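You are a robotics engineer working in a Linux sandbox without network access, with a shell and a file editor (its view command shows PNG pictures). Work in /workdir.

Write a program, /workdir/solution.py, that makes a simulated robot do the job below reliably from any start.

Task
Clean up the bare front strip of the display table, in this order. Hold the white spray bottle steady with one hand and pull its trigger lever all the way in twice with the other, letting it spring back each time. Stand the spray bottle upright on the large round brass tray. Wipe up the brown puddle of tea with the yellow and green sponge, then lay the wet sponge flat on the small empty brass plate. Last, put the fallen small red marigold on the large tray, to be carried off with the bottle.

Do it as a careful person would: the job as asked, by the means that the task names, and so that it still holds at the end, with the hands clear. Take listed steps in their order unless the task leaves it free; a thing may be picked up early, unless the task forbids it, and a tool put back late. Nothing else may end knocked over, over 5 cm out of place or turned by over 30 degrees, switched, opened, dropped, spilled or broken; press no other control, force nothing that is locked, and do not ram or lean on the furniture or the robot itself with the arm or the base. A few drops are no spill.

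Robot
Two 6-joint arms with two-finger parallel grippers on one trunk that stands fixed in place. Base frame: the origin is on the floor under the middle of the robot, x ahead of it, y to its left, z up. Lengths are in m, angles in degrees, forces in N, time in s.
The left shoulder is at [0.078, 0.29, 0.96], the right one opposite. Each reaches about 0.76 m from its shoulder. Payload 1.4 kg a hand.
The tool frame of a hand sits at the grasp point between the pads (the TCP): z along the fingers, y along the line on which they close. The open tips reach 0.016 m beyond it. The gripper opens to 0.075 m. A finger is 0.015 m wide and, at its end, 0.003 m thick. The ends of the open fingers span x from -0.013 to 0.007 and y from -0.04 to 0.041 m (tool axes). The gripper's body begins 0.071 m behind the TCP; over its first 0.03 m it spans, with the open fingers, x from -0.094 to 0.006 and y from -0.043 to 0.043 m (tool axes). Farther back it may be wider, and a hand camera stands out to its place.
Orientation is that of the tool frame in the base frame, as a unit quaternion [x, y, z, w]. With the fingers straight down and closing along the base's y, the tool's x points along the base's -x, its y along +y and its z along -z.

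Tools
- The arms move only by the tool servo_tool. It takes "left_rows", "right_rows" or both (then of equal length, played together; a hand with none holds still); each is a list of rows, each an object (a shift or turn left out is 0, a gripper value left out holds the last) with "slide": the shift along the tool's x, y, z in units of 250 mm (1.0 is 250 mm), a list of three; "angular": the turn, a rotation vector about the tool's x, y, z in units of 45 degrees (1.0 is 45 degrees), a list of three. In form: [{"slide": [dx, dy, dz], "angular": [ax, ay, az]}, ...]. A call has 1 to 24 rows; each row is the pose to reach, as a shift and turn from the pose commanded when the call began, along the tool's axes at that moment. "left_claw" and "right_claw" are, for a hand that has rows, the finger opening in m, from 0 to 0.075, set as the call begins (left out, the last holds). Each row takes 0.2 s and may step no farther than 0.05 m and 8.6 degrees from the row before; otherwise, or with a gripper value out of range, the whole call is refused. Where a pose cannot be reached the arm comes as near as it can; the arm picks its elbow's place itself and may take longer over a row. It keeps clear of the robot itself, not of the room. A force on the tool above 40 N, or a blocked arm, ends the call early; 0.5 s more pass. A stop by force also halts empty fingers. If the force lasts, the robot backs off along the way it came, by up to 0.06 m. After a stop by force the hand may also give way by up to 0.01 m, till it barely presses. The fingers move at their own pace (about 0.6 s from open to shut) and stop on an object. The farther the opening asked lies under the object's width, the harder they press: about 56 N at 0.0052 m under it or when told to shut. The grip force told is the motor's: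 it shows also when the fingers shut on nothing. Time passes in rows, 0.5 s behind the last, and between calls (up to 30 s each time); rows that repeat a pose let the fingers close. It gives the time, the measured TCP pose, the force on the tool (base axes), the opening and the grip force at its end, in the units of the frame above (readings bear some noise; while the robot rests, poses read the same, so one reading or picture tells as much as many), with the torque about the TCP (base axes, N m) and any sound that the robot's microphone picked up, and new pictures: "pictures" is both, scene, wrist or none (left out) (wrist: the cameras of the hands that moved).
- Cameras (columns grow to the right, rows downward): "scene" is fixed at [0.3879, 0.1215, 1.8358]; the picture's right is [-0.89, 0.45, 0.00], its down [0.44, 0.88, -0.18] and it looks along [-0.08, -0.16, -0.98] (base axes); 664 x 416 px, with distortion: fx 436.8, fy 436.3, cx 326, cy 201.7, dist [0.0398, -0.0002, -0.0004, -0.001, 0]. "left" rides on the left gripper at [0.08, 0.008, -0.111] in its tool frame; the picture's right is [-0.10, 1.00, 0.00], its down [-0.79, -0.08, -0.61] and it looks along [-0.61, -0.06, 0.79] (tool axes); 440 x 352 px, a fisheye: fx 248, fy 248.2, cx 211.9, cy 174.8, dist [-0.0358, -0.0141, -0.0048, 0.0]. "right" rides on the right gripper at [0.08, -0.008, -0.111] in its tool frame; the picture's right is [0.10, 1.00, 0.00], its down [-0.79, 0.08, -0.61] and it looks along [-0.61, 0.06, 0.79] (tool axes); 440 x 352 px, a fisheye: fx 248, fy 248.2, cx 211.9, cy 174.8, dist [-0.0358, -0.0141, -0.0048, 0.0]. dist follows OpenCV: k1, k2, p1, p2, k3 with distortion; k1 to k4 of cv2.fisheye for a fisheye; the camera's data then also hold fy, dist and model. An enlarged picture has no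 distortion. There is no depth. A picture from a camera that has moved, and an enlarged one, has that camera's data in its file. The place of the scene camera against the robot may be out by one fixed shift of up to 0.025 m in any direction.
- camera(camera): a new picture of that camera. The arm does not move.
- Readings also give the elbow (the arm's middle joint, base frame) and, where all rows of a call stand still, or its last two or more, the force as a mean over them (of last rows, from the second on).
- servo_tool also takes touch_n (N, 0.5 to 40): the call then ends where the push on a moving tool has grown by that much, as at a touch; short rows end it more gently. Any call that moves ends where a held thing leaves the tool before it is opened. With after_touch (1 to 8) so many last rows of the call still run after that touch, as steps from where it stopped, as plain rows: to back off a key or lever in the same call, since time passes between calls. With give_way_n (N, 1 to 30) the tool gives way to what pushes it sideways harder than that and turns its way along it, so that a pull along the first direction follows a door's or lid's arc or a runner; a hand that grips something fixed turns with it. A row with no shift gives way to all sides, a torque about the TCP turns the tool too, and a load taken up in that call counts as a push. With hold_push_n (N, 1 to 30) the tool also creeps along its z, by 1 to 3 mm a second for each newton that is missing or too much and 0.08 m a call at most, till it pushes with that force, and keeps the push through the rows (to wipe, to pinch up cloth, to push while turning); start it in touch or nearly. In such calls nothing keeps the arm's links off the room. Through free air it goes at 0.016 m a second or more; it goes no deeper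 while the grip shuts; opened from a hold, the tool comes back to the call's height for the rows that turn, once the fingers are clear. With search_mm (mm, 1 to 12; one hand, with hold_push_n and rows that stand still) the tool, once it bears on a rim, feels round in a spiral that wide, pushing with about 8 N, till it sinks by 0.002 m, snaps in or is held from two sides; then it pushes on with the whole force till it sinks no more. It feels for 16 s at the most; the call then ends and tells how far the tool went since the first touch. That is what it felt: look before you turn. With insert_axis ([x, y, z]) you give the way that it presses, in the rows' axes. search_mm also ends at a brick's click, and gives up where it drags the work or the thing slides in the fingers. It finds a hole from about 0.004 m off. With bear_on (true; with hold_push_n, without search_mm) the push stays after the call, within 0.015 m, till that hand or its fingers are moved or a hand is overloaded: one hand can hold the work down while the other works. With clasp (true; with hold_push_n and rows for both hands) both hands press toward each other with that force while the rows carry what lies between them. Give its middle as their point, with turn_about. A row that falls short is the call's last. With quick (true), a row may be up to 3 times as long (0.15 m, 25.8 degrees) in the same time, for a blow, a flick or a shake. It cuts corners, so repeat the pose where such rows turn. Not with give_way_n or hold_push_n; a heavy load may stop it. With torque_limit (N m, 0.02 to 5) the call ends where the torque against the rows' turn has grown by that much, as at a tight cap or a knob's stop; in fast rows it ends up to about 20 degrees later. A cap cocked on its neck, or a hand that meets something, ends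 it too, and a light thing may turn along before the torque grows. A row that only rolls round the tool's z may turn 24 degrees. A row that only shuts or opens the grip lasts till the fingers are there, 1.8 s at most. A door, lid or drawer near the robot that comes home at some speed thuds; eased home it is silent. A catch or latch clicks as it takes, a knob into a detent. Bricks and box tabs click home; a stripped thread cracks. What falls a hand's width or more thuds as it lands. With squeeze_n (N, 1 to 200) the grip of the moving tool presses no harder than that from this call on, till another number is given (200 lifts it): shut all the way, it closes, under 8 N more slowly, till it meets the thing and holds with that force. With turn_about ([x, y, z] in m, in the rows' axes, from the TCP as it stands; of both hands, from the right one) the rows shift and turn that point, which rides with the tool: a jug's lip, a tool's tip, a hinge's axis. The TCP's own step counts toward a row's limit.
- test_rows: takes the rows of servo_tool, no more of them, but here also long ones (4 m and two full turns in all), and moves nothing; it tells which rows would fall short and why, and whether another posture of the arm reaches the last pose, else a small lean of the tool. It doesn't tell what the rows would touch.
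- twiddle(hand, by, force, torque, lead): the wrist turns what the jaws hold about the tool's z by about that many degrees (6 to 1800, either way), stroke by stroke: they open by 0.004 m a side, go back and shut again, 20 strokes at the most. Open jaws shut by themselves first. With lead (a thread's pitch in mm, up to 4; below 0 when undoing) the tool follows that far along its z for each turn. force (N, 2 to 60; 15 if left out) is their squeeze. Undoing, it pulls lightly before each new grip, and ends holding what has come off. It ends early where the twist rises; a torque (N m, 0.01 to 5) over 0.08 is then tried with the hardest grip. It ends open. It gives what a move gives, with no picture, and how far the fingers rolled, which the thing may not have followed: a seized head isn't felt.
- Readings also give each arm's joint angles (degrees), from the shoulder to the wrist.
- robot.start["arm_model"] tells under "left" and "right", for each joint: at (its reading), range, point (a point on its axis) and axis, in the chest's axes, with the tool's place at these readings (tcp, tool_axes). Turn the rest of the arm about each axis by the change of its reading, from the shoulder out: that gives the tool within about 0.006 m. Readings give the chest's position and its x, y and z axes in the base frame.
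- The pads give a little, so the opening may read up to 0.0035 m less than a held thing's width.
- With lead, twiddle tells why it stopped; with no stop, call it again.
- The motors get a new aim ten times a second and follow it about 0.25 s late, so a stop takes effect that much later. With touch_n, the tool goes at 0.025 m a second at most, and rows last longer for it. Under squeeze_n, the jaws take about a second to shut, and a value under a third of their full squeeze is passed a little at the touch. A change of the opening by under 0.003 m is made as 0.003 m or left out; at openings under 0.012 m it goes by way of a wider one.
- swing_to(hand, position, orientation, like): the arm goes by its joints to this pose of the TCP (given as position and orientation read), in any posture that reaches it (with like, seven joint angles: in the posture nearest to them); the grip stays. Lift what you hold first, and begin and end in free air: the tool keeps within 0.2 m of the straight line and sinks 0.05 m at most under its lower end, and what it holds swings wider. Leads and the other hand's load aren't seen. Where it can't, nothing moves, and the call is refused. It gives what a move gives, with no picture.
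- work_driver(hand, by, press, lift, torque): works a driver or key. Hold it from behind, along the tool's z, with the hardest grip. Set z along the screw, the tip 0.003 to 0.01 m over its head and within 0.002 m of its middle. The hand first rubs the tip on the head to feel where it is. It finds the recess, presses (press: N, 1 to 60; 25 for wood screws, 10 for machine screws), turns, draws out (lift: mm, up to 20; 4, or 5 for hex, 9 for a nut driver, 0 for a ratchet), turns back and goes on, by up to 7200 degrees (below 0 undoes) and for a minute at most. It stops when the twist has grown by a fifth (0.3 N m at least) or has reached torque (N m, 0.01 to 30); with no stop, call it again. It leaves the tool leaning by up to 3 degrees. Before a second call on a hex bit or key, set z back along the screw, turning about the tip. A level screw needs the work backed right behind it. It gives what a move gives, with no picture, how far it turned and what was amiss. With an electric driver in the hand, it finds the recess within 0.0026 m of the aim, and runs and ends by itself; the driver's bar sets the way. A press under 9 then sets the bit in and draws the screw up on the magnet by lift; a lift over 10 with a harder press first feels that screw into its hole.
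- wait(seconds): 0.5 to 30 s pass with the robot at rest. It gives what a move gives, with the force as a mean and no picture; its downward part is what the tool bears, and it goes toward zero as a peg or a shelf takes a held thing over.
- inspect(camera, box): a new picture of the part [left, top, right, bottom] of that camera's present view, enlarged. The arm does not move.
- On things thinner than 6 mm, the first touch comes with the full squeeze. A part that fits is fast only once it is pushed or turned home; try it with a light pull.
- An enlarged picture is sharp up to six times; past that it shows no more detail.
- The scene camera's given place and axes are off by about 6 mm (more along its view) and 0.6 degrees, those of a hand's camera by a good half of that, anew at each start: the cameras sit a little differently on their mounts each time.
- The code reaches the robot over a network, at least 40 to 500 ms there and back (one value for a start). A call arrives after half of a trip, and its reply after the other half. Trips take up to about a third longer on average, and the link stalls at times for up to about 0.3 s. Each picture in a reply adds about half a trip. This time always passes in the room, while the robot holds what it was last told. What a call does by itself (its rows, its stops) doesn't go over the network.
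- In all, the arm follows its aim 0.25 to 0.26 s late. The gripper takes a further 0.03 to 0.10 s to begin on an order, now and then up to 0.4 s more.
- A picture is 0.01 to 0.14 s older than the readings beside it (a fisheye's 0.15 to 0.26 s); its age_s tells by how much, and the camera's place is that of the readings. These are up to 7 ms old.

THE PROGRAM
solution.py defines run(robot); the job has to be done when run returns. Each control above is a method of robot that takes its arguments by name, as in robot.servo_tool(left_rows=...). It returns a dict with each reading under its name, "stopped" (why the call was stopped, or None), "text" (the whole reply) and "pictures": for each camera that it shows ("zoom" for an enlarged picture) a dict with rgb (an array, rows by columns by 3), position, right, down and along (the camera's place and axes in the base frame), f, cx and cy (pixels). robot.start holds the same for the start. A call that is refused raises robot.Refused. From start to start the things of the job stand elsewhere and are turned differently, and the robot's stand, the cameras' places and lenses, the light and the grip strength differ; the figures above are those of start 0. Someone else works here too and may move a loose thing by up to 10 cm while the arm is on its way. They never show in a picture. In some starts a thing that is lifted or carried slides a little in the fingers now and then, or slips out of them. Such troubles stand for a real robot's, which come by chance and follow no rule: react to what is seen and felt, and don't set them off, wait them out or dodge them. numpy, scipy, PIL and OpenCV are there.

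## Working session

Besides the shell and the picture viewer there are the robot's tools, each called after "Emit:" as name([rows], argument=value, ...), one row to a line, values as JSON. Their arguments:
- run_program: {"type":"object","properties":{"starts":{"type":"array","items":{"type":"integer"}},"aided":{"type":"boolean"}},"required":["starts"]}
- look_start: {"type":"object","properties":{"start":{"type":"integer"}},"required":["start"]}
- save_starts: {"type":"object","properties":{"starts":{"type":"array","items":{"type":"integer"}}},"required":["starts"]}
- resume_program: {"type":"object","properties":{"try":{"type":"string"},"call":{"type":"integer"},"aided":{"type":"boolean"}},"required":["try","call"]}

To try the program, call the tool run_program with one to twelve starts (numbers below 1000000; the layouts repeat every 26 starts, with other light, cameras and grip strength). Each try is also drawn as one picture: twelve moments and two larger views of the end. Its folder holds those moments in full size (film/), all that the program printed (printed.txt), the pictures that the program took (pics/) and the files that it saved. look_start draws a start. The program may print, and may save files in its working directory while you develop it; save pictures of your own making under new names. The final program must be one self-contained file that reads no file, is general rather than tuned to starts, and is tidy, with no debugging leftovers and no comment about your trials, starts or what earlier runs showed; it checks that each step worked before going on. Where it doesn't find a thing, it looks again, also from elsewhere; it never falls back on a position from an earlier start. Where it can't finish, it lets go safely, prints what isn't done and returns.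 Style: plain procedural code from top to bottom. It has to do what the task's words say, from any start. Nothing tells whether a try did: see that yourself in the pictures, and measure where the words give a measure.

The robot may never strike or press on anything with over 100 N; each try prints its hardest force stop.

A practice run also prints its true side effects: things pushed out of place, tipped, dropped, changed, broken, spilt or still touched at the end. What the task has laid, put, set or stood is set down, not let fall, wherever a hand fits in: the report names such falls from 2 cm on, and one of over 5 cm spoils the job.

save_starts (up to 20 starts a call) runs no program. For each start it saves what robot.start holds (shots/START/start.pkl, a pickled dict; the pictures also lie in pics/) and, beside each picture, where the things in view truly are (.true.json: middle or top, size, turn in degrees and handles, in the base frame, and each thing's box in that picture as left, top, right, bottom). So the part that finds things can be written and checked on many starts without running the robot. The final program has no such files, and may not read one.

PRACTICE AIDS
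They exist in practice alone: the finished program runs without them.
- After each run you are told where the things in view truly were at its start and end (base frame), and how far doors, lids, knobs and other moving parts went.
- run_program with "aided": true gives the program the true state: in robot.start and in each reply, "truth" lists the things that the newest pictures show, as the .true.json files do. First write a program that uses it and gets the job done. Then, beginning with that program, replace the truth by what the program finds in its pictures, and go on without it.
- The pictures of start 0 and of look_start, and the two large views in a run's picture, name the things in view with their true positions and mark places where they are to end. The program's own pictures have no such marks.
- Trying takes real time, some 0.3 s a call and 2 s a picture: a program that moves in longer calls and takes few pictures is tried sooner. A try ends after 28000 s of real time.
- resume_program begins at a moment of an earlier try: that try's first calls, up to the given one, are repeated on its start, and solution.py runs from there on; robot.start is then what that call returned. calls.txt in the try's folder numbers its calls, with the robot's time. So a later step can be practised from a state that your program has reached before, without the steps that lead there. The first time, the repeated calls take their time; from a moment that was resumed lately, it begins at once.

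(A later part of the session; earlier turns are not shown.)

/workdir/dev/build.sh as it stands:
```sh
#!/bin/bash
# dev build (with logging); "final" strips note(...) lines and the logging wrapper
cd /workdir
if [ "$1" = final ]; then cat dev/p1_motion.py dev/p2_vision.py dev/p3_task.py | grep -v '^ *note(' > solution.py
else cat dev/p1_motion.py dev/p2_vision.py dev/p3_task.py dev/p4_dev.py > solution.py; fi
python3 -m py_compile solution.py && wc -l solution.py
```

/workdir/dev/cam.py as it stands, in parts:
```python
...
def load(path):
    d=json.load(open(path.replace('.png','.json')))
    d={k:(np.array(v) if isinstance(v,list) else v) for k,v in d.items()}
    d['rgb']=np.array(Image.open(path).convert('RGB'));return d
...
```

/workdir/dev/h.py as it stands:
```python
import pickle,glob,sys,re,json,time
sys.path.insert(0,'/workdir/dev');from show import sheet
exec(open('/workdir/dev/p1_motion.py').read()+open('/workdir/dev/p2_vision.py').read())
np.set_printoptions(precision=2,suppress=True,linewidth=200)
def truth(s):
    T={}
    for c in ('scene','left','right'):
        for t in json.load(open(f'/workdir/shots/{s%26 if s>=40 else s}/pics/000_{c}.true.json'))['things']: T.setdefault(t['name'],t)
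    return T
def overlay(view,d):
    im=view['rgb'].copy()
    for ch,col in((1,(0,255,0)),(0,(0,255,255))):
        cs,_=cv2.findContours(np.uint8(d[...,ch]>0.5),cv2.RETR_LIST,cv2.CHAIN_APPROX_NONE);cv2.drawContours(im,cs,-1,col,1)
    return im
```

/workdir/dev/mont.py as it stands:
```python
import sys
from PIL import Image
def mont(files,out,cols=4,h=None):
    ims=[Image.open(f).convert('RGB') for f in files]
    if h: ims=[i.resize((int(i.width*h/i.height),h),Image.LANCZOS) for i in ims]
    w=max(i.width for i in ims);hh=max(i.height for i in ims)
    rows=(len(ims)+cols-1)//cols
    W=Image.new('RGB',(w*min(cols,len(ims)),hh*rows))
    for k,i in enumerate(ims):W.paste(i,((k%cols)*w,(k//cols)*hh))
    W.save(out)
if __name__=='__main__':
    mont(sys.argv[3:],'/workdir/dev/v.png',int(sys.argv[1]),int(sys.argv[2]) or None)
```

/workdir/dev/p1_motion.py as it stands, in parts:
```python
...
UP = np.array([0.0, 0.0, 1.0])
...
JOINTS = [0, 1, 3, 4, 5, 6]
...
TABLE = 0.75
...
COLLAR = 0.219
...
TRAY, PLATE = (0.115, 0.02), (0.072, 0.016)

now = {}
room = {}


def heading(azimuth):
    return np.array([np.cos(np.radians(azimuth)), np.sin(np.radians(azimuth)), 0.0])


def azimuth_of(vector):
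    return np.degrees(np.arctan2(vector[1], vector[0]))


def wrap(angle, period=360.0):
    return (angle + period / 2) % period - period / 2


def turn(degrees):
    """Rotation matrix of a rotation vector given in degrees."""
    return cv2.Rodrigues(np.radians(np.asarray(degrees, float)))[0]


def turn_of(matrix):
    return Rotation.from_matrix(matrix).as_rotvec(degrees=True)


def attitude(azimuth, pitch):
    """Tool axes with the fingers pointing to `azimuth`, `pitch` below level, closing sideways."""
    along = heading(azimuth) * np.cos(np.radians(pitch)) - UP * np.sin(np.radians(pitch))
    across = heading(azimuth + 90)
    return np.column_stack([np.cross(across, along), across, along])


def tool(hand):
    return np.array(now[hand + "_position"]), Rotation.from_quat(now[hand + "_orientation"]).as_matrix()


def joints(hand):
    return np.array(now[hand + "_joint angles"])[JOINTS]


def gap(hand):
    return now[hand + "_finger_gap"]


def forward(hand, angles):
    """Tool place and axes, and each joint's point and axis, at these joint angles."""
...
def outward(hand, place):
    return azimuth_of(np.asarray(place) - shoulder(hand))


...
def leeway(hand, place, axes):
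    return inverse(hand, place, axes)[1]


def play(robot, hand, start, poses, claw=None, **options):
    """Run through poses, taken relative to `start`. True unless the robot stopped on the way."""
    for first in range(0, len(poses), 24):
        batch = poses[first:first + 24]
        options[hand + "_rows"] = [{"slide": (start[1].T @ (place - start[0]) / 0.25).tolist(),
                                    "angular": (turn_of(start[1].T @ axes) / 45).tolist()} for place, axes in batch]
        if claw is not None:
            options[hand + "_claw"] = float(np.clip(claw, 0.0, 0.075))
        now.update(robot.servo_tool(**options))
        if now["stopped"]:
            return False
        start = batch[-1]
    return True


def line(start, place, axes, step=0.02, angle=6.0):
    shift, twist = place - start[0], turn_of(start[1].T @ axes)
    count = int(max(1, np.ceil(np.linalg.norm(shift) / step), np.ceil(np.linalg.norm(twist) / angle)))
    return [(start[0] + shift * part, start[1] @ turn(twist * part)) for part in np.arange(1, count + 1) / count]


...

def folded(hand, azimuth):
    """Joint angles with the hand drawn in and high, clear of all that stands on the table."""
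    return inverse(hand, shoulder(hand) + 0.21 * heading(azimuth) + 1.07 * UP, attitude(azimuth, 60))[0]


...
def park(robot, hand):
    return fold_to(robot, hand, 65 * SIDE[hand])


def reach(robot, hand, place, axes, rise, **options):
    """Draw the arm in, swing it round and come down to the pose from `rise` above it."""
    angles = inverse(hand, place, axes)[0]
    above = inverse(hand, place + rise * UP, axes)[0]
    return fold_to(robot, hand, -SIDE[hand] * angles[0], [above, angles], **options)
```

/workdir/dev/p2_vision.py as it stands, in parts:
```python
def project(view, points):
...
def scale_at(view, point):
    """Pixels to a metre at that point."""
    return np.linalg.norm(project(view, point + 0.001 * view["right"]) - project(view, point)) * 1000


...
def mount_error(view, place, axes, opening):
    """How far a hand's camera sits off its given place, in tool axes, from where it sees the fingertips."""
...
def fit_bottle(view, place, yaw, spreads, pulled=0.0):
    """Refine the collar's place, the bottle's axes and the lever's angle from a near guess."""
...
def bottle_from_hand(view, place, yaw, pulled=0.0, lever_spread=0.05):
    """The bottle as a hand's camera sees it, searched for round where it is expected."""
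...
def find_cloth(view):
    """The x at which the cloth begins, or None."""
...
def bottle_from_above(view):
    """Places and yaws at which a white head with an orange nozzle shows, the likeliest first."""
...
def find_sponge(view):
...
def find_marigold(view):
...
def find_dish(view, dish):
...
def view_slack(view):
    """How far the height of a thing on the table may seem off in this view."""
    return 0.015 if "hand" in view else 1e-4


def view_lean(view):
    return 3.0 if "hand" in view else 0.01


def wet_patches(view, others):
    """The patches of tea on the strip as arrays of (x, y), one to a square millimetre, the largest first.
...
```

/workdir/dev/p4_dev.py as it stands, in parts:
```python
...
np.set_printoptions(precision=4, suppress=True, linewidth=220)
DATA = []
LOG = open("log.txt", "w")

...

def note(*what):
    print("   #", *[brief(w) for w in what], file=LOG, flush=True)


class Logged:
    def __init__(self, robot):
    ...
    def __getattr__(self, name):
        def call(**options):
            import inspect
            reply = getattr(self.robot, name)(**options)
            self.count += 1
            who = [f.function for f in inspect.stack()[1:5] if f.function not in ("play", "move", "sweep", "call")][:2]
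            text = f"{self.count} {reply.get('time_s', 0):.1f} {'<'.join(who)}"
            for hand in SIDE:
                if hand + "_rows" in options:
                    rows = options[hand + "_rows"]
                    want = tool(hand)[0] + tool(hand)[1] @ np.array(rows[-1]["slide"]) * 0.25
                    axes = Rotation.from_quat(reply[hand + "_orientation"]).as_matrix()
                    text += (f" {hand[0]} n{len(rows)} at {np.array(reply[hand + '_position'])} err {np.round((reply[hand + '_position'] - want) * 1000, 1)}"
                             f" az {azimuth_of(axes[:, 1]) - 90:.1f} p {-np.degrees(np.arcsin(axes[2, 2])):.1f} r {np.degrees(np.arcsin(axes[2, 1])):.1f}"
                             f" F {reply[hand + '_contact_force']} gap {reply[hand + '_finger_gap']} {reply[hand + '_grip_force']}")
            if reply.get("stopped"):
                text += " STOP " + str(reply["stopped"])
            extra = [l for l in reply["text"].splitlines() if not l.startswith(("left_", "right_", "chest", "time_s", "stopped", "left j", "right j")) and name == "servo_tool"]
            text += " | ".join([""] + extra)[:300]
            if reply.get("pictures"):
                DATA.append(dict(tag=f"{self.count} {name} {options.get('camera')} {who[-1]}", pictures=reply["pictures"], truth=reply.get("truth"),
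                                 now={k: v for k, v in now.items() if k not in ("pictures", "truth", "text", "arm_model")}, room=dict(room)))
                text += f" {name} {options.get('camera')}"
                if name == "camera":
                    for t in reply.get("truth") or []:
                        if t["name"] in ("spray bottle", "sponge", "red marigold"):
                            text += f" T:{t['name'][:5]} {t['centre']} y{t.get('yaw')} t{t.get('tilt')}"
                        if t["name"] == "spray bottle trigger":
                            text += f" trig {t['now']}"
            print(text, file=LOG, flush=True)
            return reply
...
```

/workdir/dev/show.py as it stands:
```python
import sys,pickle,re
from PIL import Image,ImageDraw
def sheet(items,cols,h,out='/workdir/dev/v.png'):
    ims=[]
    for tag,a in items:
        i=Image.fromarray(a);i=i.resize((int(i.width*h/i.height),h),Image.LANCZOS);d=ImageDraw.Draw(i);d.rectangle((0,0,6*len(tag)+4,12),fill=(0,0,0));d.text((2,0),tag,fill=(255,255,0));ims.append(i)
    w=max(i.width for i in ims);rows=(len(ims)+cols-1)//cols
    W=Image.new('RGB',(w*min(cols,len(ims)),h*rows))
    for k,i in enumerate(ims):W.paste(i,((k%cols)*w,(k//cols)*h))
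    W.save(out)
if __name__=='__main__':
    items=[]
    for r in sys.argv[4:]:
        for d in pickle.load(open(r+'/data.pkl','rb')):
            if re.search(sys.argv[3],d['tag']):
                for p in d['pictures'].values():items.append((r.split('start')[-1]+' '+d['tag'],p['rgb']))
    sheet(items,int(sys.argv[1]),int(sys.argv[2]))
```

View /workdir/dev/v.png

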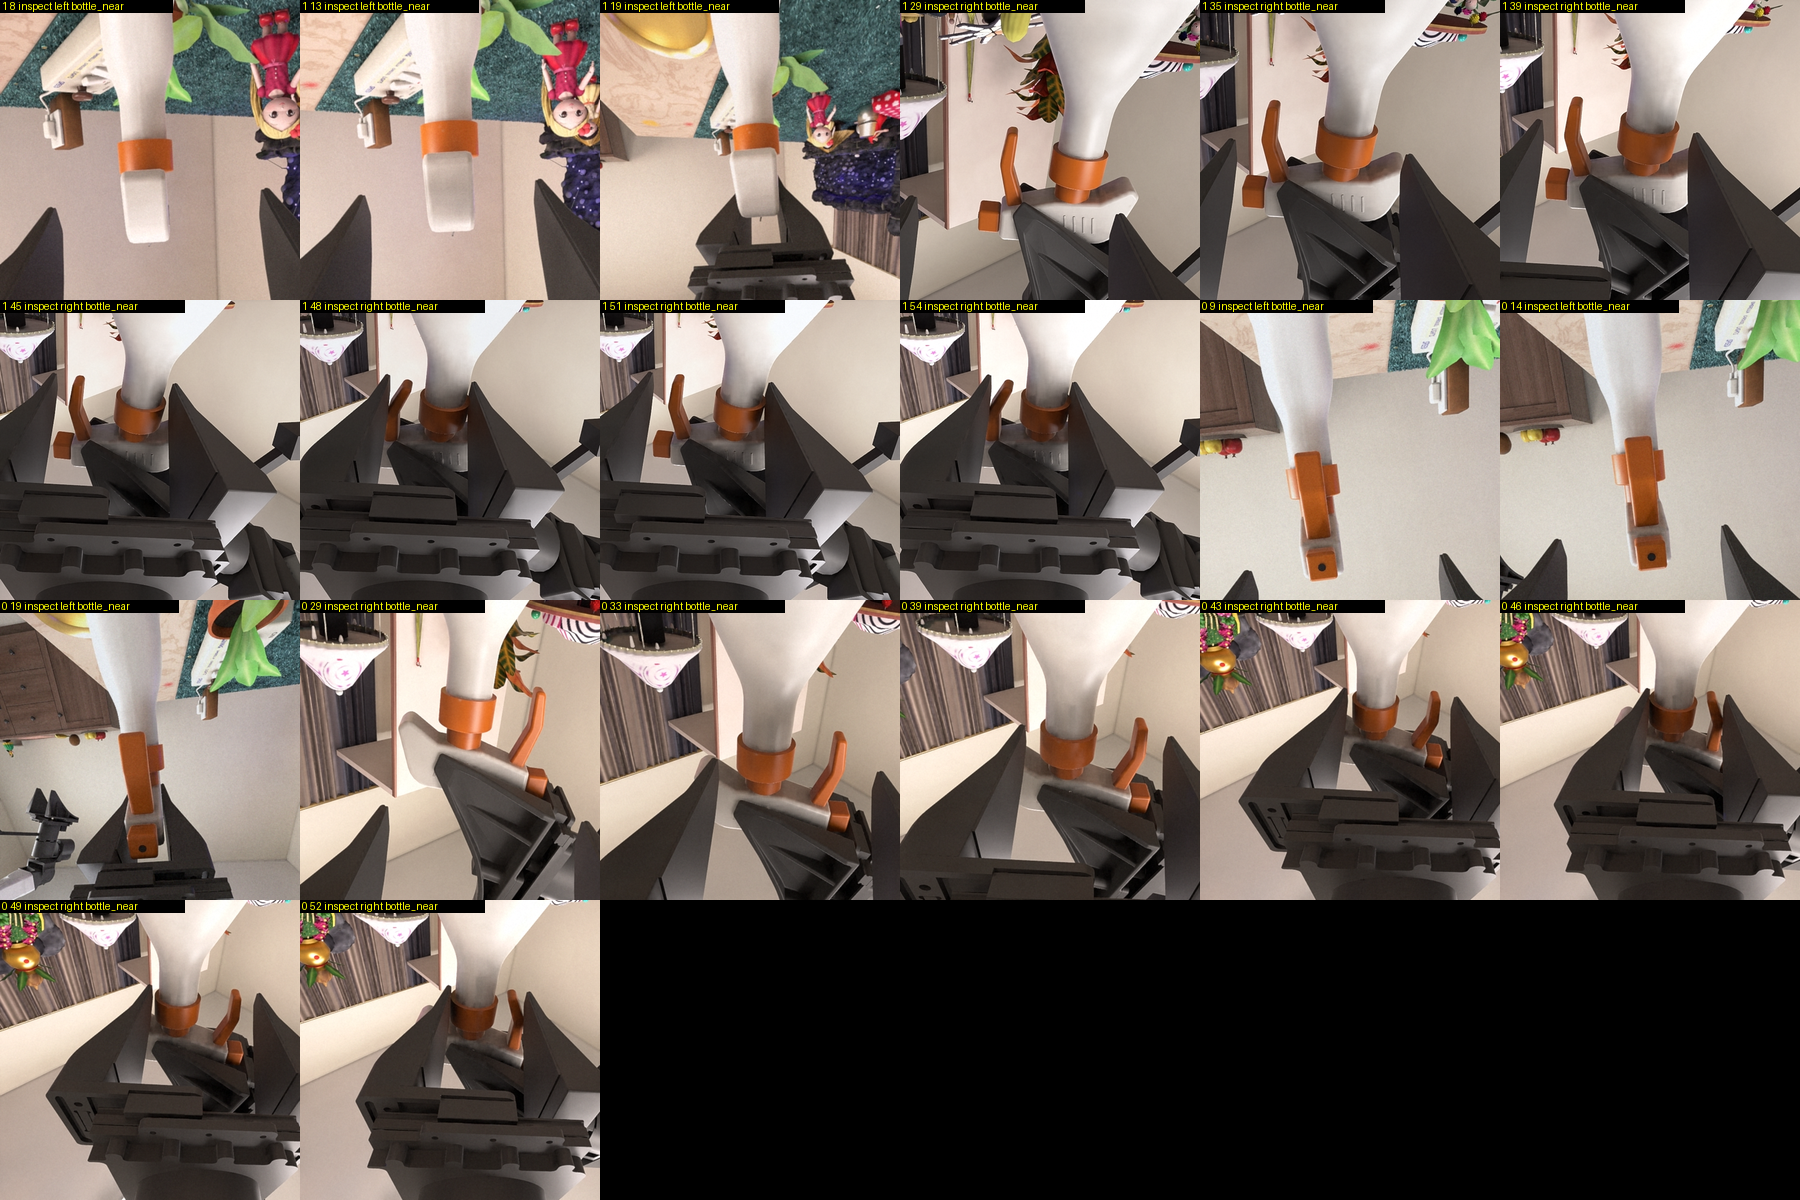

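```bash
cd /workdir && python3 - <<'E'
import pickle,numpy as np
for r in ('008_start1','008_start0'):
    for d in pickle.load(open(f'runs/{r}/data.pkl','rb')):
        if 'camera right' in d['tag']:
            n=d['now'];print(d['tag'][:3],n['left_position'],n['left_contact_force'],n['left_moment'],'|',n['right_position'],n['right_contact_force'],n['right_moment'])
print(d['now'].keys())
E
python3 dev/show.py 3 620 '^(39|45|48) inspect' runs/008_start1; cp dev/v.png dev/w.png; python3 dev/show.py 3 620 '^(39|43|46) inspect' runs/008_start0; python3 dev/mont.py 1 0 dev/w.png dev/v.png
```

```text
28  [0.5236, -0.0497, 1.0145] [6.3, -4.1, -0.7] [-0.14, -0.09, -0.05] | [0.4539, -0.1359, 0.9658] [0.2, 0.9, 1.0] [-0.01, 0.01, -0.03]
34  [0.5235, -0.0497, 1.0145] [6.6, -4.4, -1.9] [-0.15, -0.08, -0.09] | [0.4757, -0.079, 0.9727] [4.0, 0.1, -3.0] [0.02, -0.07, 0.08]
38  [0.5235, -0.0496, 1.0145] [5.4, -2.8, -1.7] [-0.17, -0.15, -0.02] | [0.4925, -0.0647, 0.9733] [-4.4, -2.4, 1.1] [-0.02, -0.06, 0.0]
44  [0.5293, -0.0417, 1.0148] [5.8, -1.6, -1.1] [-0.26, 0.04, -0.23] | [0.5158, -0.0389, 0.9698] [-3.8, -4.7, -0.4] [0.11, -0.11, 0.22]
47  [0.5296, -0.0413, 1.0148] [5.7, -1.4, -1.6] [-0.23, 0.12, -0.21] | [0.512, -0.0333, 0.9691] [-5.2, -3.7, 0.8] [0.05, 0.02, 0.1]
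50  [0.529, -0.0412, 1.0145] [5.7, -0.7, -2.2] [-0.29, 0.01, -0.19] | [0.5167, -0.0401, 0.9701] [-3.1, -4.7, -0.3] [0.07, -0.11, 0.11]
53  [0.5294, -0.0408, 1.0146] [5.9, -1.1, -2.4] [-0.19, 0.04, -0.16] | [0.5119, -0.0327, 0.9694] [-3.4, -2.6, 0.6] [0.04, 0.08, 0.1]
28  [0.4853, -0.178, 1.0206] [2.5, -4.3, 0.0] [-0.33, 0.36, 0.01] | [0.4038, -0.2552, 0.9671] [1.0, -0.4, 2.5] [-0.01, 0.02, -0.05]
32  [0.4854, -0.1778, 1.0206] [1.0, -4.8, 0.3] [-0.34, 0.44, -0.01] | [0.4536, -0.1973, 0.9467] [-2.3, -0.7, 2.4] [0.02, 0.03, 0.06]
38  [0.4855, -0.1776, 1.0206] [1.7, -5.1, 0.6] [-0.35, 0.39, -0.05] | [0.4686, -0.1825, 0.9464] [1.9, -0.4, -2.1] [0.01, -0.02, 0.03]
42  [0.4973, -0.1665, 1.0207] [2.5, -4.6, -0.3] [-0.37, 0.3, 0.01] | [0.4911, -0.1566, 0.9491] [-4.2, -1.2, -0.3] [0.02, -0.13, -0.06]
45  [0.4965, -0.1669, 1.0207] [3.1, -4.3, 0.2] [-0.21, 0.32, 0.08] | [0.4953, -0.1613, 0.9485] [-3.7, -0.9, 1.1] [-0.1, -0.13, -0.23]
48  [0.4979, -0.1658, 1.0206] [2.7, -3.9, 0.0] [-0.17, 0.28, 0.07] | [0.4918, -0.1549, 0.9482] [-3.7, -0.4, 1.7] [-0.04, -0.09, -0.12]
51  [0.4965, -0.1668, 1.0205] [2.2, -3.4, -0.3] [-0.1, 0.23, 0.09] | [0.4957, -0.1606, 0.9479] [-2.7, -1.4, 0.4] [-0.06, -0.07, -0.26]
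dict_keys(['stopped', 'time_s', 'left_position', 'left_orientation', 'left_contact_force', 'left_moment', 'left_finger_gap', 'left_grip_force', 'left_joint angles', 'left_elbow', 'right_position', 'right_orientation', 'right_contact_force', 'right_moment', 'right_finger_gap', 'right_grip_force', 'right_joint angles', 'right_elbow', 'chest position', 'chest axes', "left joints allow a turn about the tool's z of", "right joints allow a turn about the tool's z of", 'left_mean force', 'right_mean force', 'heard'])
```

View /workdir/dev/v.png

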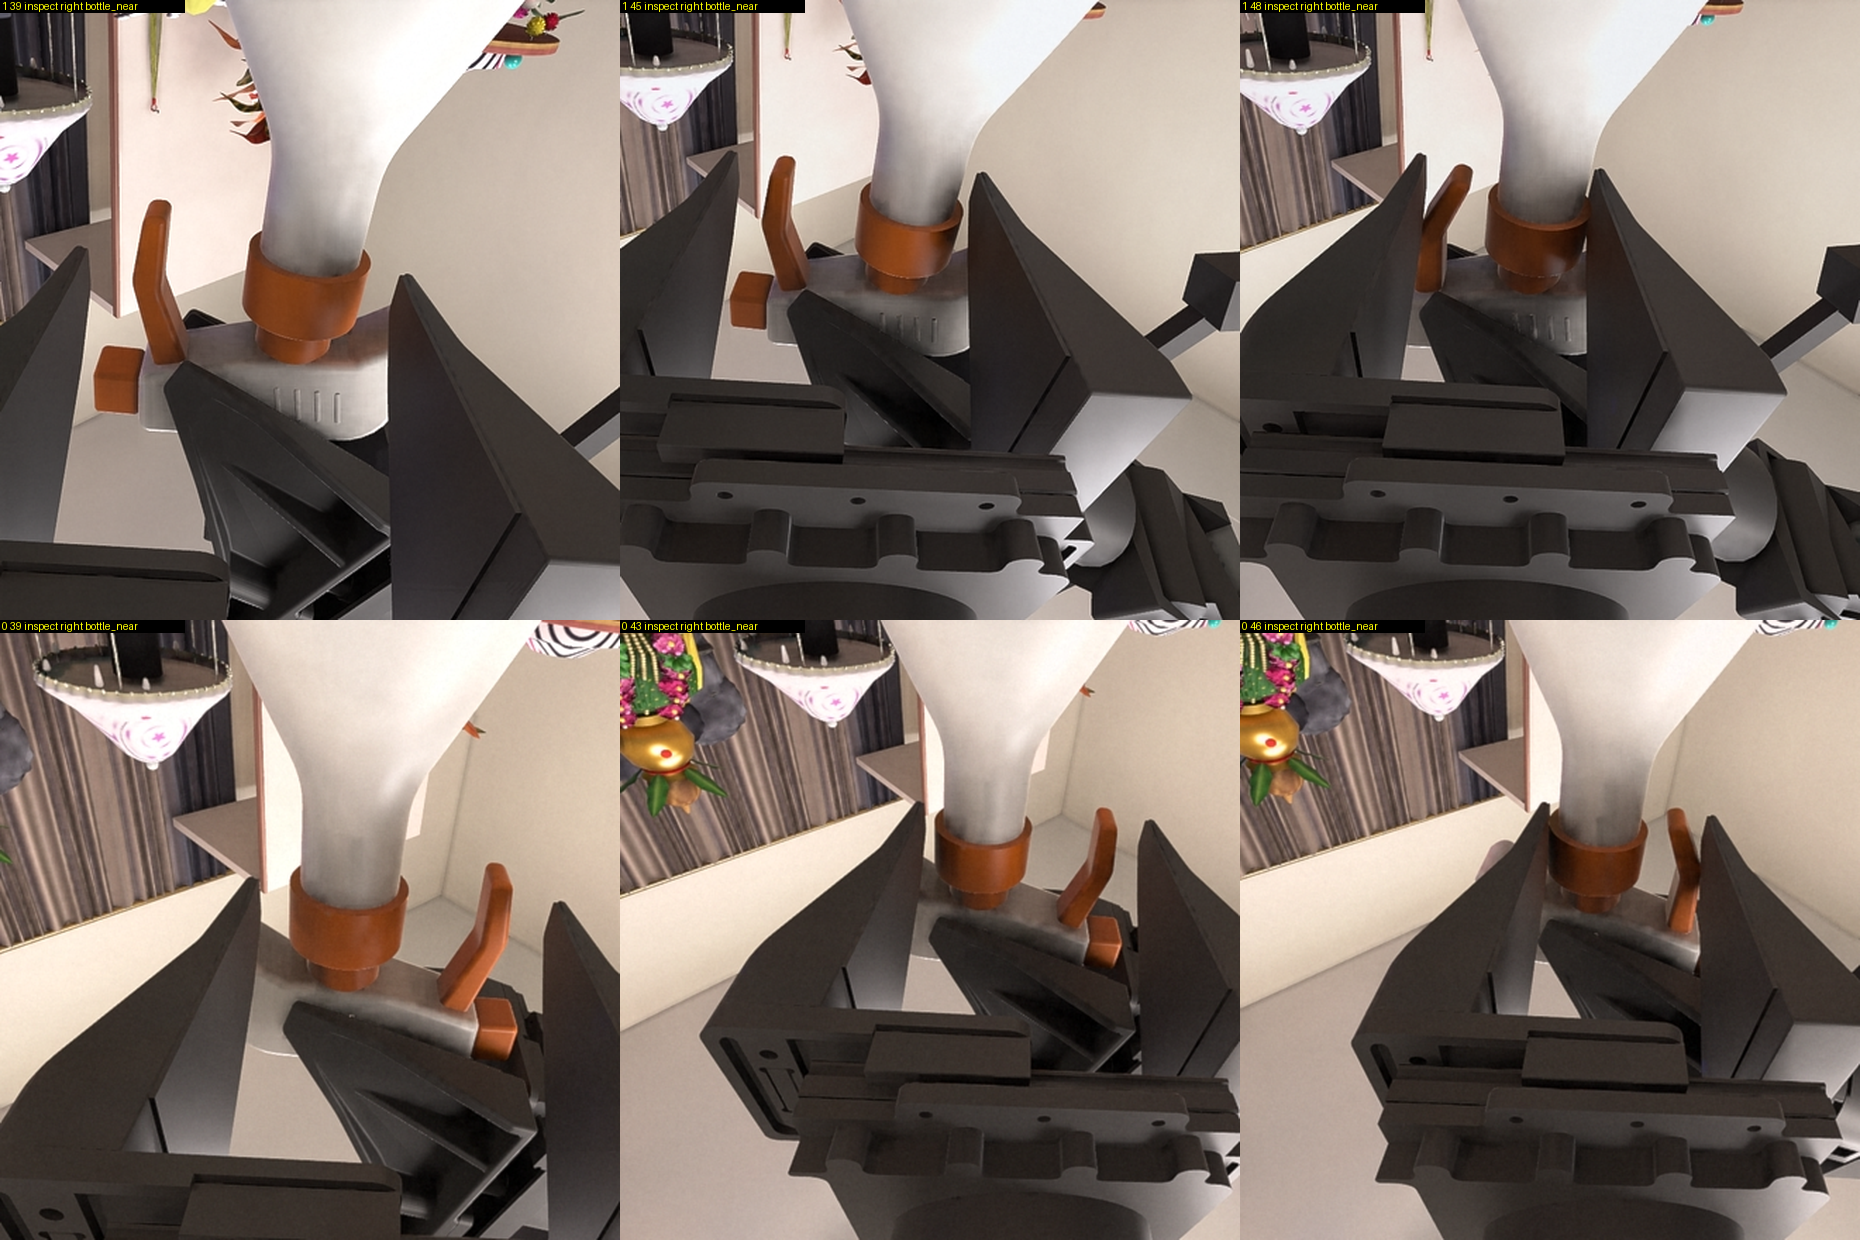

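```bash
cd /workdir && python3 - <<'E'
exec(open('dev/h.py').read())
now.update(pickle.load(open('shots/0/start.pkl','rb')))
print(np.array(now['arm_model']['left']['range'])[JOINTS].T)
def rng(hand,P,p,lo,hi,backs=(0,.11),thr=4):
    ok=[a for a in range(lo,hi,5) if min(leeway(hand,P-b*heading(a),attitude(a,p)) for b in backs)>thr]
    return (ok[0],ok[-1],len(ok)*5-5==ok[-1]-ok[0]) if ok else None
for b in ((.42,-.15),(.42,0.03),(.47,-.03),(.5,-.17),(.55,-.08),(.6,0),(.625,-.1),(.65,-.18),(.66,0.03)):
    print(b,'pinch',[rng('right',np.r_[b,.953],p,-40,110) for p in (0,-10,-15,-25)])
    print('    head L',[rng('left',np.r_[b,1.007],p,-120,50) for p in (15,25,35)],'thr10',rng('left',np.r_[b,1.007],25,-120,50,thr=10),'R',[rng('right',np.r_[b,1.007],p,-60,120) for p in (15,25)])
for t in ((.39,.28),(.43,.2),(.45,.39),(.51,.26),(.35,.3),(.55,.45)):
    print(t,'L',[rng('left',np.r_[t,1.03]+.035*heading(40),p,-90,90) for p in (15,25,35)],'mar',[rng('left',np.r_[t,.77]-.05*heading(40),p,-90,100,(0,)) for p in (45,50,60)])
E
```

```text
[[-148.  -88.    2.  -88.    2. -118.]
 [ 173.  118.  175.   88.  178.  118.]]
(0.42, -0.15) pinch [(-15, 60, False), None, None, None]
    head L [(-110, 5, True), (-105, 5, True), (-100, -5, True)] thr10 (-105, 0, True) R [(-30, 75, True), (-35, 80, True)]
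(0.42, 0.03) pinch [(-5, 90, True), None, None, None]
    head L [(-95, 20, True), (-95, 20, True), (-95, 25, True)] thr10 (-95, 20, True) R [(-15, 100, True), (-15, 100, True)]
(0.47, -0.03) pinch [(-15, 80, True), None, None, None]
    head L [(-95, 20, True), (-100, 20, True), (-95, 20, True)] thr10 (-95, 20, True) R [(-25, 90, True), (-25, 90, True)]
(0.5, -0.17) pinch [(-30, 60, False), None, None, None]
    head L [(-95, 0, True), (-85, -10, True), (-60, -35, True)] thr10 (-80, -15, True) R [(-40, 75, True), (-40, 75, True)]
(0.55, -0.08) pinch [(-25, 75, True), None, None, None]
    head L [(-90, 15, True), (-85, 10, True), (-70, -5, True)] thr10 (-80, 5, True) R [(-35, 85, True), (-35, 85, True)]
(0.6, 0) pinch [(-25, 85, True), None, None, None]
    head L [(-85, 25, True), (-75, 15, True), (-60, 0, True)] thr10 (-70, 15, True) R [(-25, 85, True), (-15, 75, True)]
(0.625, -0.1) pinch [(-35, 75, True), None, None, None]
    head L [(-65, -5, True), None, None] thr10 None R [(-35, 75, True), (-30, 70, True)]
(0.65, -0.18) pinch [(-40, 65, True), None, None, None]
    head L [None, None, None] thr10 None R [(-45, 65, True), (-40, 60, True)]
(0.66, 0.03) pinch [(-25, 80, True), (-20, 80, True), None, None]
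    head L [(-70, 20, True), (-55, 5, True), None] thr10 (-50, 0, True) R [(-5, 65, True), (15, 40, True)]
(0.39, 0.28) L [(-45, 45, True), (-50, 50, True), (-50, 55, True)] mar [(-90, 80, True), (-90, 85, True), (-90, 90, True)]
(0.43, 0.2) L [(-60, 40, True), (-65, 45, True), (-65, 45, True)] mar [(-90, 70, True), (-90, 75, True), (-90, 80, True)]
(0.45, 0.39) L [(-40, 70, True), (-40, 70, True), (-40, 70, True)] mar [(-80, 95, True), (-85, 95, True), (-90, 95, True)]
(0.51, 0.26) L [(-60, 55, True), (-60, 55, True), (-60, 55, True)] mar [(-90, 85, True), (-90, 85, True), (-90, 95, True)]
(0.35, 0.3) L [(-35, 40, True), (-40, 45, True), (-45, 50, True)] mar [(-90, 80, False), (-90, 85, True), (-90, 90, True)]
(0.55, 0.45) L [(-40, 75, True), (-40, 75, True), (-35, 70, True)] mar [(-80, 95, True), (-85, 95, True), (-90, 95, True)]
```

```bash
cd /workdir && python3 - <<'E'
p=open('dev/p1_motion.py').read()
p=p.replace("now = {}\nroom = {}\n","now = {}\naim = {}\nroom = {}\n")
a=p.index('def play(');b=p.index('def folded(')
p=p[:a]+'''def line(start, end, step, angle):
    shift, twist = end[0] - start[0], turn_of(start[1].T @ end[1])
    count = int(max(1, np.ceil(np.linalg.norm(shift) / step), np.ceil(np.linalg.norm(twist) / angle)))
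    return [(start[0] + shift * part, start[1] @ turn(twist * part)) for part in np.arange(1, count + 1) / count]


def command(robot, hand, waypoints, step=0.02, angle=6.0, claw=None, **options):
    """Lead the commanded pose straight through (place, axes) waypoints. True unless the robot stopped on the way."""
    poses = []
    for start, end in zip([aim[hand], *waypoints], waypoints):
        poses += line(start, end, step, angle)
    if claw is not None:
        options[hand + "_claw"] = claw
    for first in range(0, len(poses), 24):
        batch, (origin, frame) = poses[first:first + 24], aim[hand]
        options[hand + "_rows"] = [{"slide": (frame.T @ (place - origin) / 0.25).tolist(),
                                    "angular": (turn_of(frame.T @ axes) / 45).tolist()} for place, axes in batch]
        now.update({"heard": None, **robot.servo_tool(**options)})
        if now["stopped"]:
            aim[hand] = tool(hand)
            return False
        aim[hand] = batch[-1]
    return True


def move(robot, hand, place, axes=None, **options):
    """Move by what lies between the measured pose and the goal, so that a steady sag is carried along."""
    at, at_axes = tool(hand)
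    goal_axes = aim[hand][1] if axes is None else axes @ at_axes.T @ aim[hand][1]
    return command(robot, hand, [(aim[hand][0] + place - at, goal_axes)], **options)


def settle(robot, hand, place, axes, within=0.002, tries=4, step=0.015, **options):
    """Move, then correct what joint friction and the load have left over."""
    for _ in range(tries):
        if not move(robot, hand, place, axes, step=step, **options):
            return False
        if np.linalg.norm(tool(hand)[0] - place) < within:
            break
    return np.linalg.norm(tool(hand)[0] - place) < 0.02


def grip(robot, hand, opening, rows=5, **options):
    return command(robot, hand, [aim[hand]] * rows, claw=opening, **options)


def sweep(robot, hand, waypoints, **options):
    """Move through joint-space waypoints."""
    angles = joints(hand)
    poses = [forward(hand, angles)[:2]]
    for target in waypoints:
        fine = [forward(hand, angles + (target - angles) * part)[:2] for part in np.linspace(0, 1, 121)]
        for before, pose in zip(fine, fine[1:]):
            if np.linalg.norm(pose[0] - poses[-1][0]) > 0.04 or np.linalg.norm(turn_of(poses[-1][1].T @ pose[1])) > 8:
                poses.append(before)
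        poses.append(fine[-1])
        angles = target
    return command(robot, hand, poses[1:], 0.042, 8.2, **options)


'''+p[b:]
open('dev/p1_motion.py','w').write(p)
p=open('dev/p4_dev.py').read()
p=p.replace('("play", "move", "sweep", "call")','("command", "move", "sweep", "call")')
p=p.replace('''                    axes = Rot''','''                    cmd = aim[hand][0] + aim[hand][1] @ np.array(rows[-1]["slide"]) * 0.25
                    axes = Rot''')
p=p.replace('''f" az {azimuth_of''','''f" sag {np.round((reply[hand + '_position'] - cmd) * 1000).astype(int)} az {azimuth_of''')
p=p.replace('''text = f"{self.count} {reply.get('time_s', 0):.1f} {'<'.join(who)}"''','''text = f"{self.count} {'<'.join(who)}"''')
p=p.replace('''            print(text, file=LOG''','''            if name != "inspect":
                print(text, file=LOG''')
p=p.replace('''if t["name"] in ("spray bottle", "sponge", "red marigold"):''','''if t["name"] in WATCH:''').replace('''if t["name"] == "spray bottle trigger":''','''if t["name"] == "spray bottle trigger" and "spray bottle" in WATCH:''')
p=p.replace('''DATA = []''','''DATA = []
WATCH = ["spray bottle"]''')
p=p.replace('''def note(*what):
''','''def note(*what):
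    if what[0] == "watch":
        WATCH[:] = what[1:]
        return
''')
open('dev/p4_dev.py','w').write(p)
E
cat > dev/p3_task.py <<'E'


def look(robot, camera, around=None, half=0.08):
    """A new picture; with `around`, enlarged to `half` metres on each side of that point."""
    view = robot.camera(camera=camera)["pictures"][camera]
    if camera in SIDE and room[camera] is None and gap(camera) > 0.07:
        room[camera] = mount_error(view, *tool(camera), gap(camera))
    if around is not None:
        middle, size = project(view, around), half * scale_at(view, around)
        limit = np.array(view["rgb"].shape[1::-1])
        box = np.r_[np.clip(middle - size, 0, limit - 40), np.clip(middle + size, 40, limit)]
        view = robot.inspect(camera=camera, box=[int(edge) for edge in box])["pictures"]["zoom"]
    if camera in SIDE:
        error = np.zeros(3) if room[camera] is None else room[camera]
        view = dict(view, position=view["position"] + tool(camera)[1] @ error, hand=(*tool(camera), gap(camera)))
    return view


def find_bottle(robot, camera, view):
    tried = []
    for guess, _ in bottle_from_above(view):
        if len(tried) < 3 and all(np.linalg.norm(guess - other) > 0.08 for other in tried):
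            tried.append(guess)
            close = look(robot, camera, guess - 0.03 * UP, 0.16)
            for place, yaw in bottle_from_above(close)[:3]:
                found = fit_bottle(close, place, yaw, [0.01, 0.01, view_slack(close), 15, *[view_lean(close)] * 2, 0.01])
                if found and found["match"][0] > 0.6 and found["match"][1] > 0.8:
                    return found
    return None


def survey(robot):
    view = look(robot, "scene")
    things = dict(sponge=find_sponge(view), marigold=find_marigold(view), tray=find_dish(view, TRAY),
                  plate=find_dish(view, PLATE))
    note("survey", things)
    return view, things


def bottle_near(robot, hand, bottle, lever_spread=0.05):
    view = look(robot, hand, bottle["place"] + 0.012 * UP)
    found = bottle_from_hand(view, bottle["place"], bottle["yaw"], bottle["pulled"], lever_spread)
    note("bottle_near", hand, found)
    return found if found and found["match"][0] > 0.5 and found["match"][1] > 0.25 else None


def head_point(bottle):
    return bottle["place"] + 0.008 * heading(bottle["yaw"]) + 0.039 * UP


def head_leeway(hand, place, azimuth, pitch):
    return min(leeway(hand, place - back * heading(azimuth), attitude(azimuth, pitch)) for back in (0.0, 0.11))


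def plan_head_grip(bottle):
    """The hand, azimuth and pitch for taking the bottle by its head; the left hand if it can."""
    options = [(abs(skew) + 15 * (hand == "right") + 0.8 * (25 - pitch), hand, wrap(bottle["yaw"] + facing + skew), pitch)
               for hand in SIDE for facing in (0, 180) for skew in range(-24, 25, 6) for pitch in (25, 15)]
    for _, hand, azimuth, pitch in sorted(options):
        if (abs(wrap(azimuth - outward(hand, bottle["place"]))) < 85
                and head_leeway(hand, head_point(bottle), azimuth, pitch) > 6):
            return hand, azimuth, pitch
    return None


def let_go(robot, hand, opening=0.075, back=0.10):
    """Open the fingers and draw the hand back and up."""
    grip(robot, hand, opening)
    place, axes = tool(hand)
    move(robot, hand, place - back * axes[:, 2] + 0.01 * UP)


def take_bottle(robot, hand, bottle, azimuth, pitch):
    axes = attitude(azimuth, pitch)
    reach(robot, hand, head_point(bottle) - 0.12 * heading(azimuth), axes, 0.0, claw=0.075)
    for back in (0.085, 0.0):
        bottle = bottle_near(robot, hand, bottle)
        if bottle is None or not settle(robot, hand, head_point(bottle) - back * heading(azimuth), axes):
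            let_go(robot, hand)
            return None
    grip(robot, hand, 0.0, 6, squeeze_n=200)
    if not 0.017 < gap(hand) < 0.03:
        let_go(robot, hand)
        return None
    yaw = azimuth + 180 * (abs(wrap(bottle["yaw"] - azimuth)) > 90)
    bottle = dict(bottle, yaw=yaw, place=head_point(bottle) - head_point(dict(place=0, yaw=yaw)))
    bottle_near(robot, hand, bottle)
    return dict(bottle, grip=(tool(hand)[0], axes))


def carry_bottle(robot, hand, bottle, goal, azimuth, clearance):
    """Lift the held bottle by `clearance`, take its collar to `goal` with the fingers pointing to `azimuth`, and stand it."""
    place, axes = bottle["grip"]
    change = wrap(azimuth - azimuth_of(axes[:, 2]))
    end, end_axes = goal + turn(UP * change) @ (place - bottle["place"]), turn(UP * change) @ axes
    if not (settle(robot, hand, place + clearance * UP, axes, 0.006, 6)
            and settle(robot, hand, np.r_[end[:2], place[2] + clearance], end_axes, 0.005, 4, angle=4.0)):
        return None
    look(robot, "scene")
    command(robot, hand, [(end - 0.006 * UP, end_axes)], 0.008, 1.5)
    look(robot, "scene")
    return dict(bottle, place=goal, yaw=bottle["yaw"] + change, grip=(end, end_axes))


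def lever_point(bottle, azimuth):
    return bottle["place"] + 0.016 * heading(bottle["yaw"]) - 0.021 * UP - 0.006 * heading(azimuth)


def pull_trigger(robot, bottle, times):
    """Pinch the lever against the neck with the right hand. Gives the number of full pulls that sprang back."""
    azimuth = azimuth_of(tool("left")[1][:, 2]) + 90
    axes = attitude(azimuth, 0)
    reach(robot, "right", lever_point(bottle, azimuth) - 0.11 * heading(azimuth), axes, 0.0, claw=0.075)
    done = 0
    for back in (0.06, 0.035, 0.0):
        bottle = bottle_near(robot, "right", bottle)
        if bottle is None or not settle(robot, "right", lever_point(bottle, azimuth) - back * heading(azimuth), axes,
                                        0.0015):
            break
    else:
        for _ in range(times):
            look(robot, "right", bottle["place"])
            note("left", tool("left")[0])
            grip(robot, "right", 0.0, 8, squeeze_n=200)
            look(robot, "right", bottle["place"])
            grip(robot, "right", 0.075)
            done += 1
    move(robot, "right", tool("right")[0] - 0.1 * heading(azimuth))
    park(robot, "right")
    return done


def do_bottle(robot):
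    for _ in range(3):
        view, things = survey(robot)
        seen = find_bottle(robot, "scene", view)
        note("bottle", seen)
        hand, azimuth, pitch = plan_head_grip(seen)
        note("plan", hand, azimuth, pitch)
        bottle = take_bottle(robot, hand, seen, azimuth, pitch)
        if bottle and hand == "right":
            goal = max(range(-50, 11, 5), key=lambda option: min(
                head_leeway(side, head_point(bottle), option, pitch) for side in SIDE))
            carry_bottle(robot, hand, bottle, bottle["place"], goal, 0.012)
            let_go(robot, hand)
        elif bottle:
            shift = bottle["place"] - seen["place"]
            bottle = carry_bottle(robot, hand, bottle, bottle["place"], -45, 0.012)
            pull_trigger(robot, bottle, 2)
            tray = things["tray"]["place"]
            azimuth = outward("left", tray) - 30
            goal = np.r_[tray[:2], TABLE + 0.007 + COLLAR] + shift + 0.035 * heading(azimuth + 90)
            carry_bottle(robot, hand, bottle, goal, azimuth, 0.04)
            let_go(robot, hand)
            park(robot, hand)
            return azimuth
        park(robot, hand)


def take_from_table(robot, hand, thing, find, axes_for, below, squeeze):
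    """Home in on a thing from above with the hand's camera and close on it, the TCP `below` its origin."""
    axes = axes_for(thing)
    reach(robot, hand, thing["place"] + 0.06 * UP - 0.02 * axes[:, 2], axes, 0.08, claw=0.075)
    for above in (0.04, 0.0):
        thing = find(look(robot, hand))
        note("near", thing)
        if thing is None:
            return None
        axes = axes_for(thing)
        if not settle(robot, hand, thing["place"] + (above - below) * UP, axes, step=0.01):
            return None
    look(robot, hand)
    grip(robot, hand, 0.0, 10, squeeze_n=squeeze)
    look(robot, hand)
    return dict(thing, grip=(tool(hand)[0], axes))


def do_sponge(robot):
    note("watch", "sponge")
    view, things = survey(robot)
    others = [(things[name]["place"], radius) for name, radius in (("sponge", 0.06), ("tray", 0.128), ("plate", 0.085))]
    tea = wet_patches(view, others)[0]
    middle = np.r_[tea.mean(0), TABLE]
    look(robot, "scene", middle, 0.12)
    seen = things["sponge"]
    facing = outward("right", seen["place"])
    sponge = take_from_table(robot, "right", seen, find_sponge,
                             lambda found: attitude(facing + wrap(found["yaw"] - facing, 180), 70), 0.004, 20)
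    place, axes = sponge["grip"]
    shift = (sponge["place"] - seen["place"]) * [1, 1, 0]
    settle(robot, "right", place + 0.03 * UP, axes, 0.006)
    azimuth = outward("right", middle)
    axes = attitude(azimuth, 70)
    centre = np.r_[middle[:2], place[2]] + shift
    for depth in (0.01, 0.02):
        spots = [centre + a * heading(azimuth) + b * heading(azimuth + 90) - depth * UP
                 for a, b in ((-0.03, -0.035), (-0.03, 0.035), (0.03, 0.035), (0.03, -0.035))]
        settle(robot, "right", spots[0] + (depth + 0.025) * UP, axes, 0.006)
        for spot in spots:
            command(robot, "right", [(spot, axes)], 0.012)
        look(robot, "right")
        settle(robot, "right", tool("right")[0] + 0.03 * UP, axes, 0.006)
        settle(robot, "right", np.r_[things["plate"]["place"][:2], place[2] + 0.035] + shift,
               attitude(outward("right", things["plate"]["place"]), 70), 0.003, step=0.025)
        look(robot, "scene", middle, 0.12)
        look(robot, "right")
    command(robot, "right", [(tool("right")[0] * [1, 1, 0] + (place[2] + 0.002) * UP, aim["right"][1])], 0.008)
    let_go(robot, "right")
    look(robot, "right")
    park(robot, "right")


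def do_marigold(robot, azimuth):
    note("watch", "red marigold")
    view, things = survey(robot)
    seen = things["marigold"]
    axes = attitude(outward("left", seen["place"]), 50)
    flower = take_from_table(robot, "left", seen, find_marigold, lambda found: axes, -0.008, 6)
    place = flower["grip"][0]
    shift = (flower["place"] - seen["place"]) * [1, 1, 0]
    settle(robot, "left", place + 0.035 * UP, axes, 0.006)
    axes = attitude(azimuth + 90, 50)
    goal = np.r_[things["tray"]["place"][:2], place[2] + 0.007] + shift - 0.05 * heading(azimuth + 90)
    move(robot, "left", goal + 0.028 * UP - 0.07 * heading(azimuth + 90), axes)
    settle(robot, "left", goal + 0.028 * UP, axes, 0.004)
    look(robot, "left")
    command(robot, "left", [(goal - 0.004 * UP, axes)], 0.008)
    let_go(robot, "left", 0.055)
    look(robot, "left")
    park(robot, "left")


def run(robot):
    now.update(robot.start)
    for hand in SIDE:
        aim[hand] = tool(hand)
        room[hand] = mount_error(robot.start["pictures"][hand], *tool(hand), gap(hand))
    for hand in SIDE:
        park(robot, hand)
    room["cloth"] = find_cloth(look(robot, "scene"))
    azimuth = do_bottle(robot)
    do_sponge(robot)
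    do_marigold(robot, azimuth)
    survey(robot)
E
dev/build.sh
```

```text
924 solution.py
```

Emit:
run_program(starts=[1,0], aided=true)

```text
start 1: the program ran to its end; ended at 206 s after 148 calls; force stops 0; side effects: doll sari tipped; mister tipped; doll sari was pushed out of place; picture: runs/009_start1/film.png
truly, at the start (base frame, m): spray bottle middle [0.516, -0.032, 0.885], turned 122.0 degrees; spray bottle trigger middle [0.536, -0.063, 0.975], turned to -0.0 degrees (shut 0.0, open 20.0); large brass tray middle [0.445, 0.386, 0.76], turned -81.0 degrees; sponge middle [0.38, -0.042, 0.766]; empty brass plate middle [0.477, -0.212, 0.758], turned 128.0 degrees; red marigold middle [0.513, 0.09, 0.762], turned -176.0 degrees; clay dancer figurine middle [0.641, 0.387, 0.823], turned 2.0 degrees; carousel switch middle [0.674, -0.429, 0.802], turned to -0.0 degrees (shut 0.0, open 24.0); umbrella switch middle [0.674, -0.382, 0.802], turned to -0.0 degrees (shut 0.0, open 24.0); lights switch middle [0.675, -0.476, 0.802], turned to 24.0 degrees (shut 0.0, open 24.0); swing switch middle [0.674, -0.335, 0.802], turned to -0.0 degrees (shut 0.0, open 24.0); yellow sari doll middle [0.666, 0.051, 0.841], turned 90.0 degrees
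truly, at the end (base frame, m): spray bottle middle [0.634, 0.082, 0.783], turned 136.0 degrees; spray bottle trigger middle [0.723, 0.122, 0.781], turned to -0.0 degrees (shut 0.0, open 20.0); large brass tray middle [0.445, 0.386, 0.76], turned -81.0 degrees; sponge middle [0.478, -0.202, 0.77]; empty brass plate middle [0.477, -0.212, 0.758], turned 128.0 degrees; red marigold middle [0.447, 0.321, 0.766], turned -81.0 degrees
truly, parts that move: spray bottle trigger turns from 0 (shut) to 20 (open) degrees: -0 at the start, -0 to 20 on the way, -0 at the end; carousel switch turns from 0 (shut) to 24 (open) degrees: -0 at the start, -0 to -0 on the way, -0 at the end; umbrella switch turns from 0 (shut) to 24 (open) degrees: -0 at the start, -0 to -0 on the way, -0 at the end; lights switch turns from 0 (shut) to 24 (open) degrees: 24 at the start, 24 to 24 on the way, 24 at the end; swing switch turns from 0 (shut) to 24 (open) degrees: -0 at the start, -0 to -0 on the way, -0 at the end; rose-frocked doll rider turns from -70 (shut) to 70 (open) degrees: -0 at the start, -0.1 to -0 on the way, -0.1 at the end; blue-frocked doll rider turns from -70 (shut) to 70 (open) degrees: -0 at the start, -0 to -0 on the way, -0 at the end; umbrella ride canopy turns from 0 (shut) to 360 (open) degrees: -0 at the start, -0 to -0 on the way, -0 at the end

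start 0: the program crashed; ended at 44 s after 27 calls; force stops 0; side effects: mister is still touched; sponge was laid on the spill, not wiped over it; picture: runs/009_start0/film.png
truly, at the start (base frame, m): spray bottle middle [0.498, -0.168, 0.885], turned -98.0 degrees; spray bottle trigger middle [0.503, -0.131, 0.975], turned to -0.0 degrees (shut 0.0, open 20.0); large brass tray middle [0.441, 0.246, 0.76], turned 166.0 degrees; sponge middle [0.392, -0.143, 0.766]; empty brass plate middle [0.41, -0.361, 0.758], turned -59.0 degrees; red marigold middle [0.413, 0.058, 0.762], turned -113.0 degrees; clay dancer figurine middle [0.641, 0.287, 0.823], turned 2.0 degrees; yellow sari doll middle [0.655, -0.049, 0.841], turned 90.0 degrees
truly, at the end (base frame, m): spray bottle middle [0.495, -0.159, 0.887], turned -46.0 degrees; spray bottle trigger middle [0.467, -0.139, 0.978], turned to -0.0 degrees (shut 0.0, open 20.0); large brass tray middle [0.441, 0.246, 0.76], turned 166.0 degrees; sponge middle [0.392, -0.143, 0.766]; empty brass plate middle [0.41, -0.361, 0.758], turned -59.0 degrees; red marigold middle [0.413, 0.058, 0.762], turned -113.0 degrees; yellow sari doll middle [0.655, -0.049, 0.841], turned 90.0 degrees; small potted plant middle [0.636, -0.264, 0.825], turned -90.0 degrees; swing switch middle [0.674, -0.435, 0.802], turned to -0.0 degrees (shut 0.0, open 24.0); rose-frocked doll rider middle [0.856, -0.072, 0.868], turned to -0.0 degrees (shut -70.0, open 70.0); umbrella switch middle [0.674, -0.482, 0.802], turned to -0.0 degrees (shut 0.0, open 24.0); blonde doll's right arm middle [0.86, -0.316, 0.851], turned to 61.5 degrees (shut 0.0, open 130.0); blue-frocked doll rider middle [0.856, 0.009, 0.868],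 turned to -0.0 degrees (shut -70.0, open 70.0); blonde doll's left arm middle [0.84, -0.369, 0.841], turned to 6.0 degrees (shut 0.0, open 130.0); blonde doll middle [0.855, -0.353, 0.842], turned -126.0 degrees; umbrella ride canopy middle [0.912, -0.031, 1.041], turned to -0.0 degrees (shut 0.0, open 360.0)
truly, parts that move: spray bottle trigger turns from 0 (shut) to 20 (open) degrees: -0 at the start, -0 to -0 on the way, -0 at the end; rose-frocked doll rider turns from -70 (shut) to 70 (open) degrees: -0 at the start, -0 to -0 on the way, -0 at the end; blue-frocked doll rider turns from -70 (shut) to 70 (open) degrees: -0 at the start, -0 to -0 on the way, -0 at the end; umbrella ride canopy turns from 0 (shut) to 360 (open) degrees: -0 at the start, -0 to -0 on the way, -0 at the end; black-hatted doll rider turns from -70 (shut) to 70 (open) degrees: 0 at the start, 0 to 0 on the way, 0 at the end; floral-frocked doll rider turns from -70 (shut) to 70 (open) degrees: -0 at the start, -0 to -0 on the way, -0 at the end; swing switch turns from 0 (shut) to 24 (open) degrees: -0 at the start, -0 to -0 on the way, -0 at the end; umbrella switch turns from 0 (shut) to 24 (open) degrees: -0 at the start, -0 to -0 on the way, -0 at the end
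Traceback (most recent call last):
  File "solution.py", line 922, in run
    plain_run(Logged(robot))
    ~~~~~~~~~^^^^^^^^^^^^^^^
  File "solution.py", line 846, in run
    azimuth = do_bottle(robot)
  File "solution.py", line 754, in do_bottle
    pull_trigger(robot, bottle, 2)
    ~~~~~~~~~~~~^^^^^^^^^^^^^^^^^^
  File "solution.py", line 718, in pull_trigger
    reach(robot, "right", lever_point(bottle, azimuth) - 0.11 * heading(azimuth), axes, 0.0, claw=0.075)
                          ~~~~~~~~~~~^^^^^^^^^^^^^^^^^
  File "solution.py", line 711, in lever_point
    return bottle["place"] + 0.016 * heading(bottle["yaw"]) - 0.021 * UP - 0.006 * heading(azimuth)
           ~~~~~~^^^^^^^^^
TypeError: 'NoneType' object is not subscriptable
```

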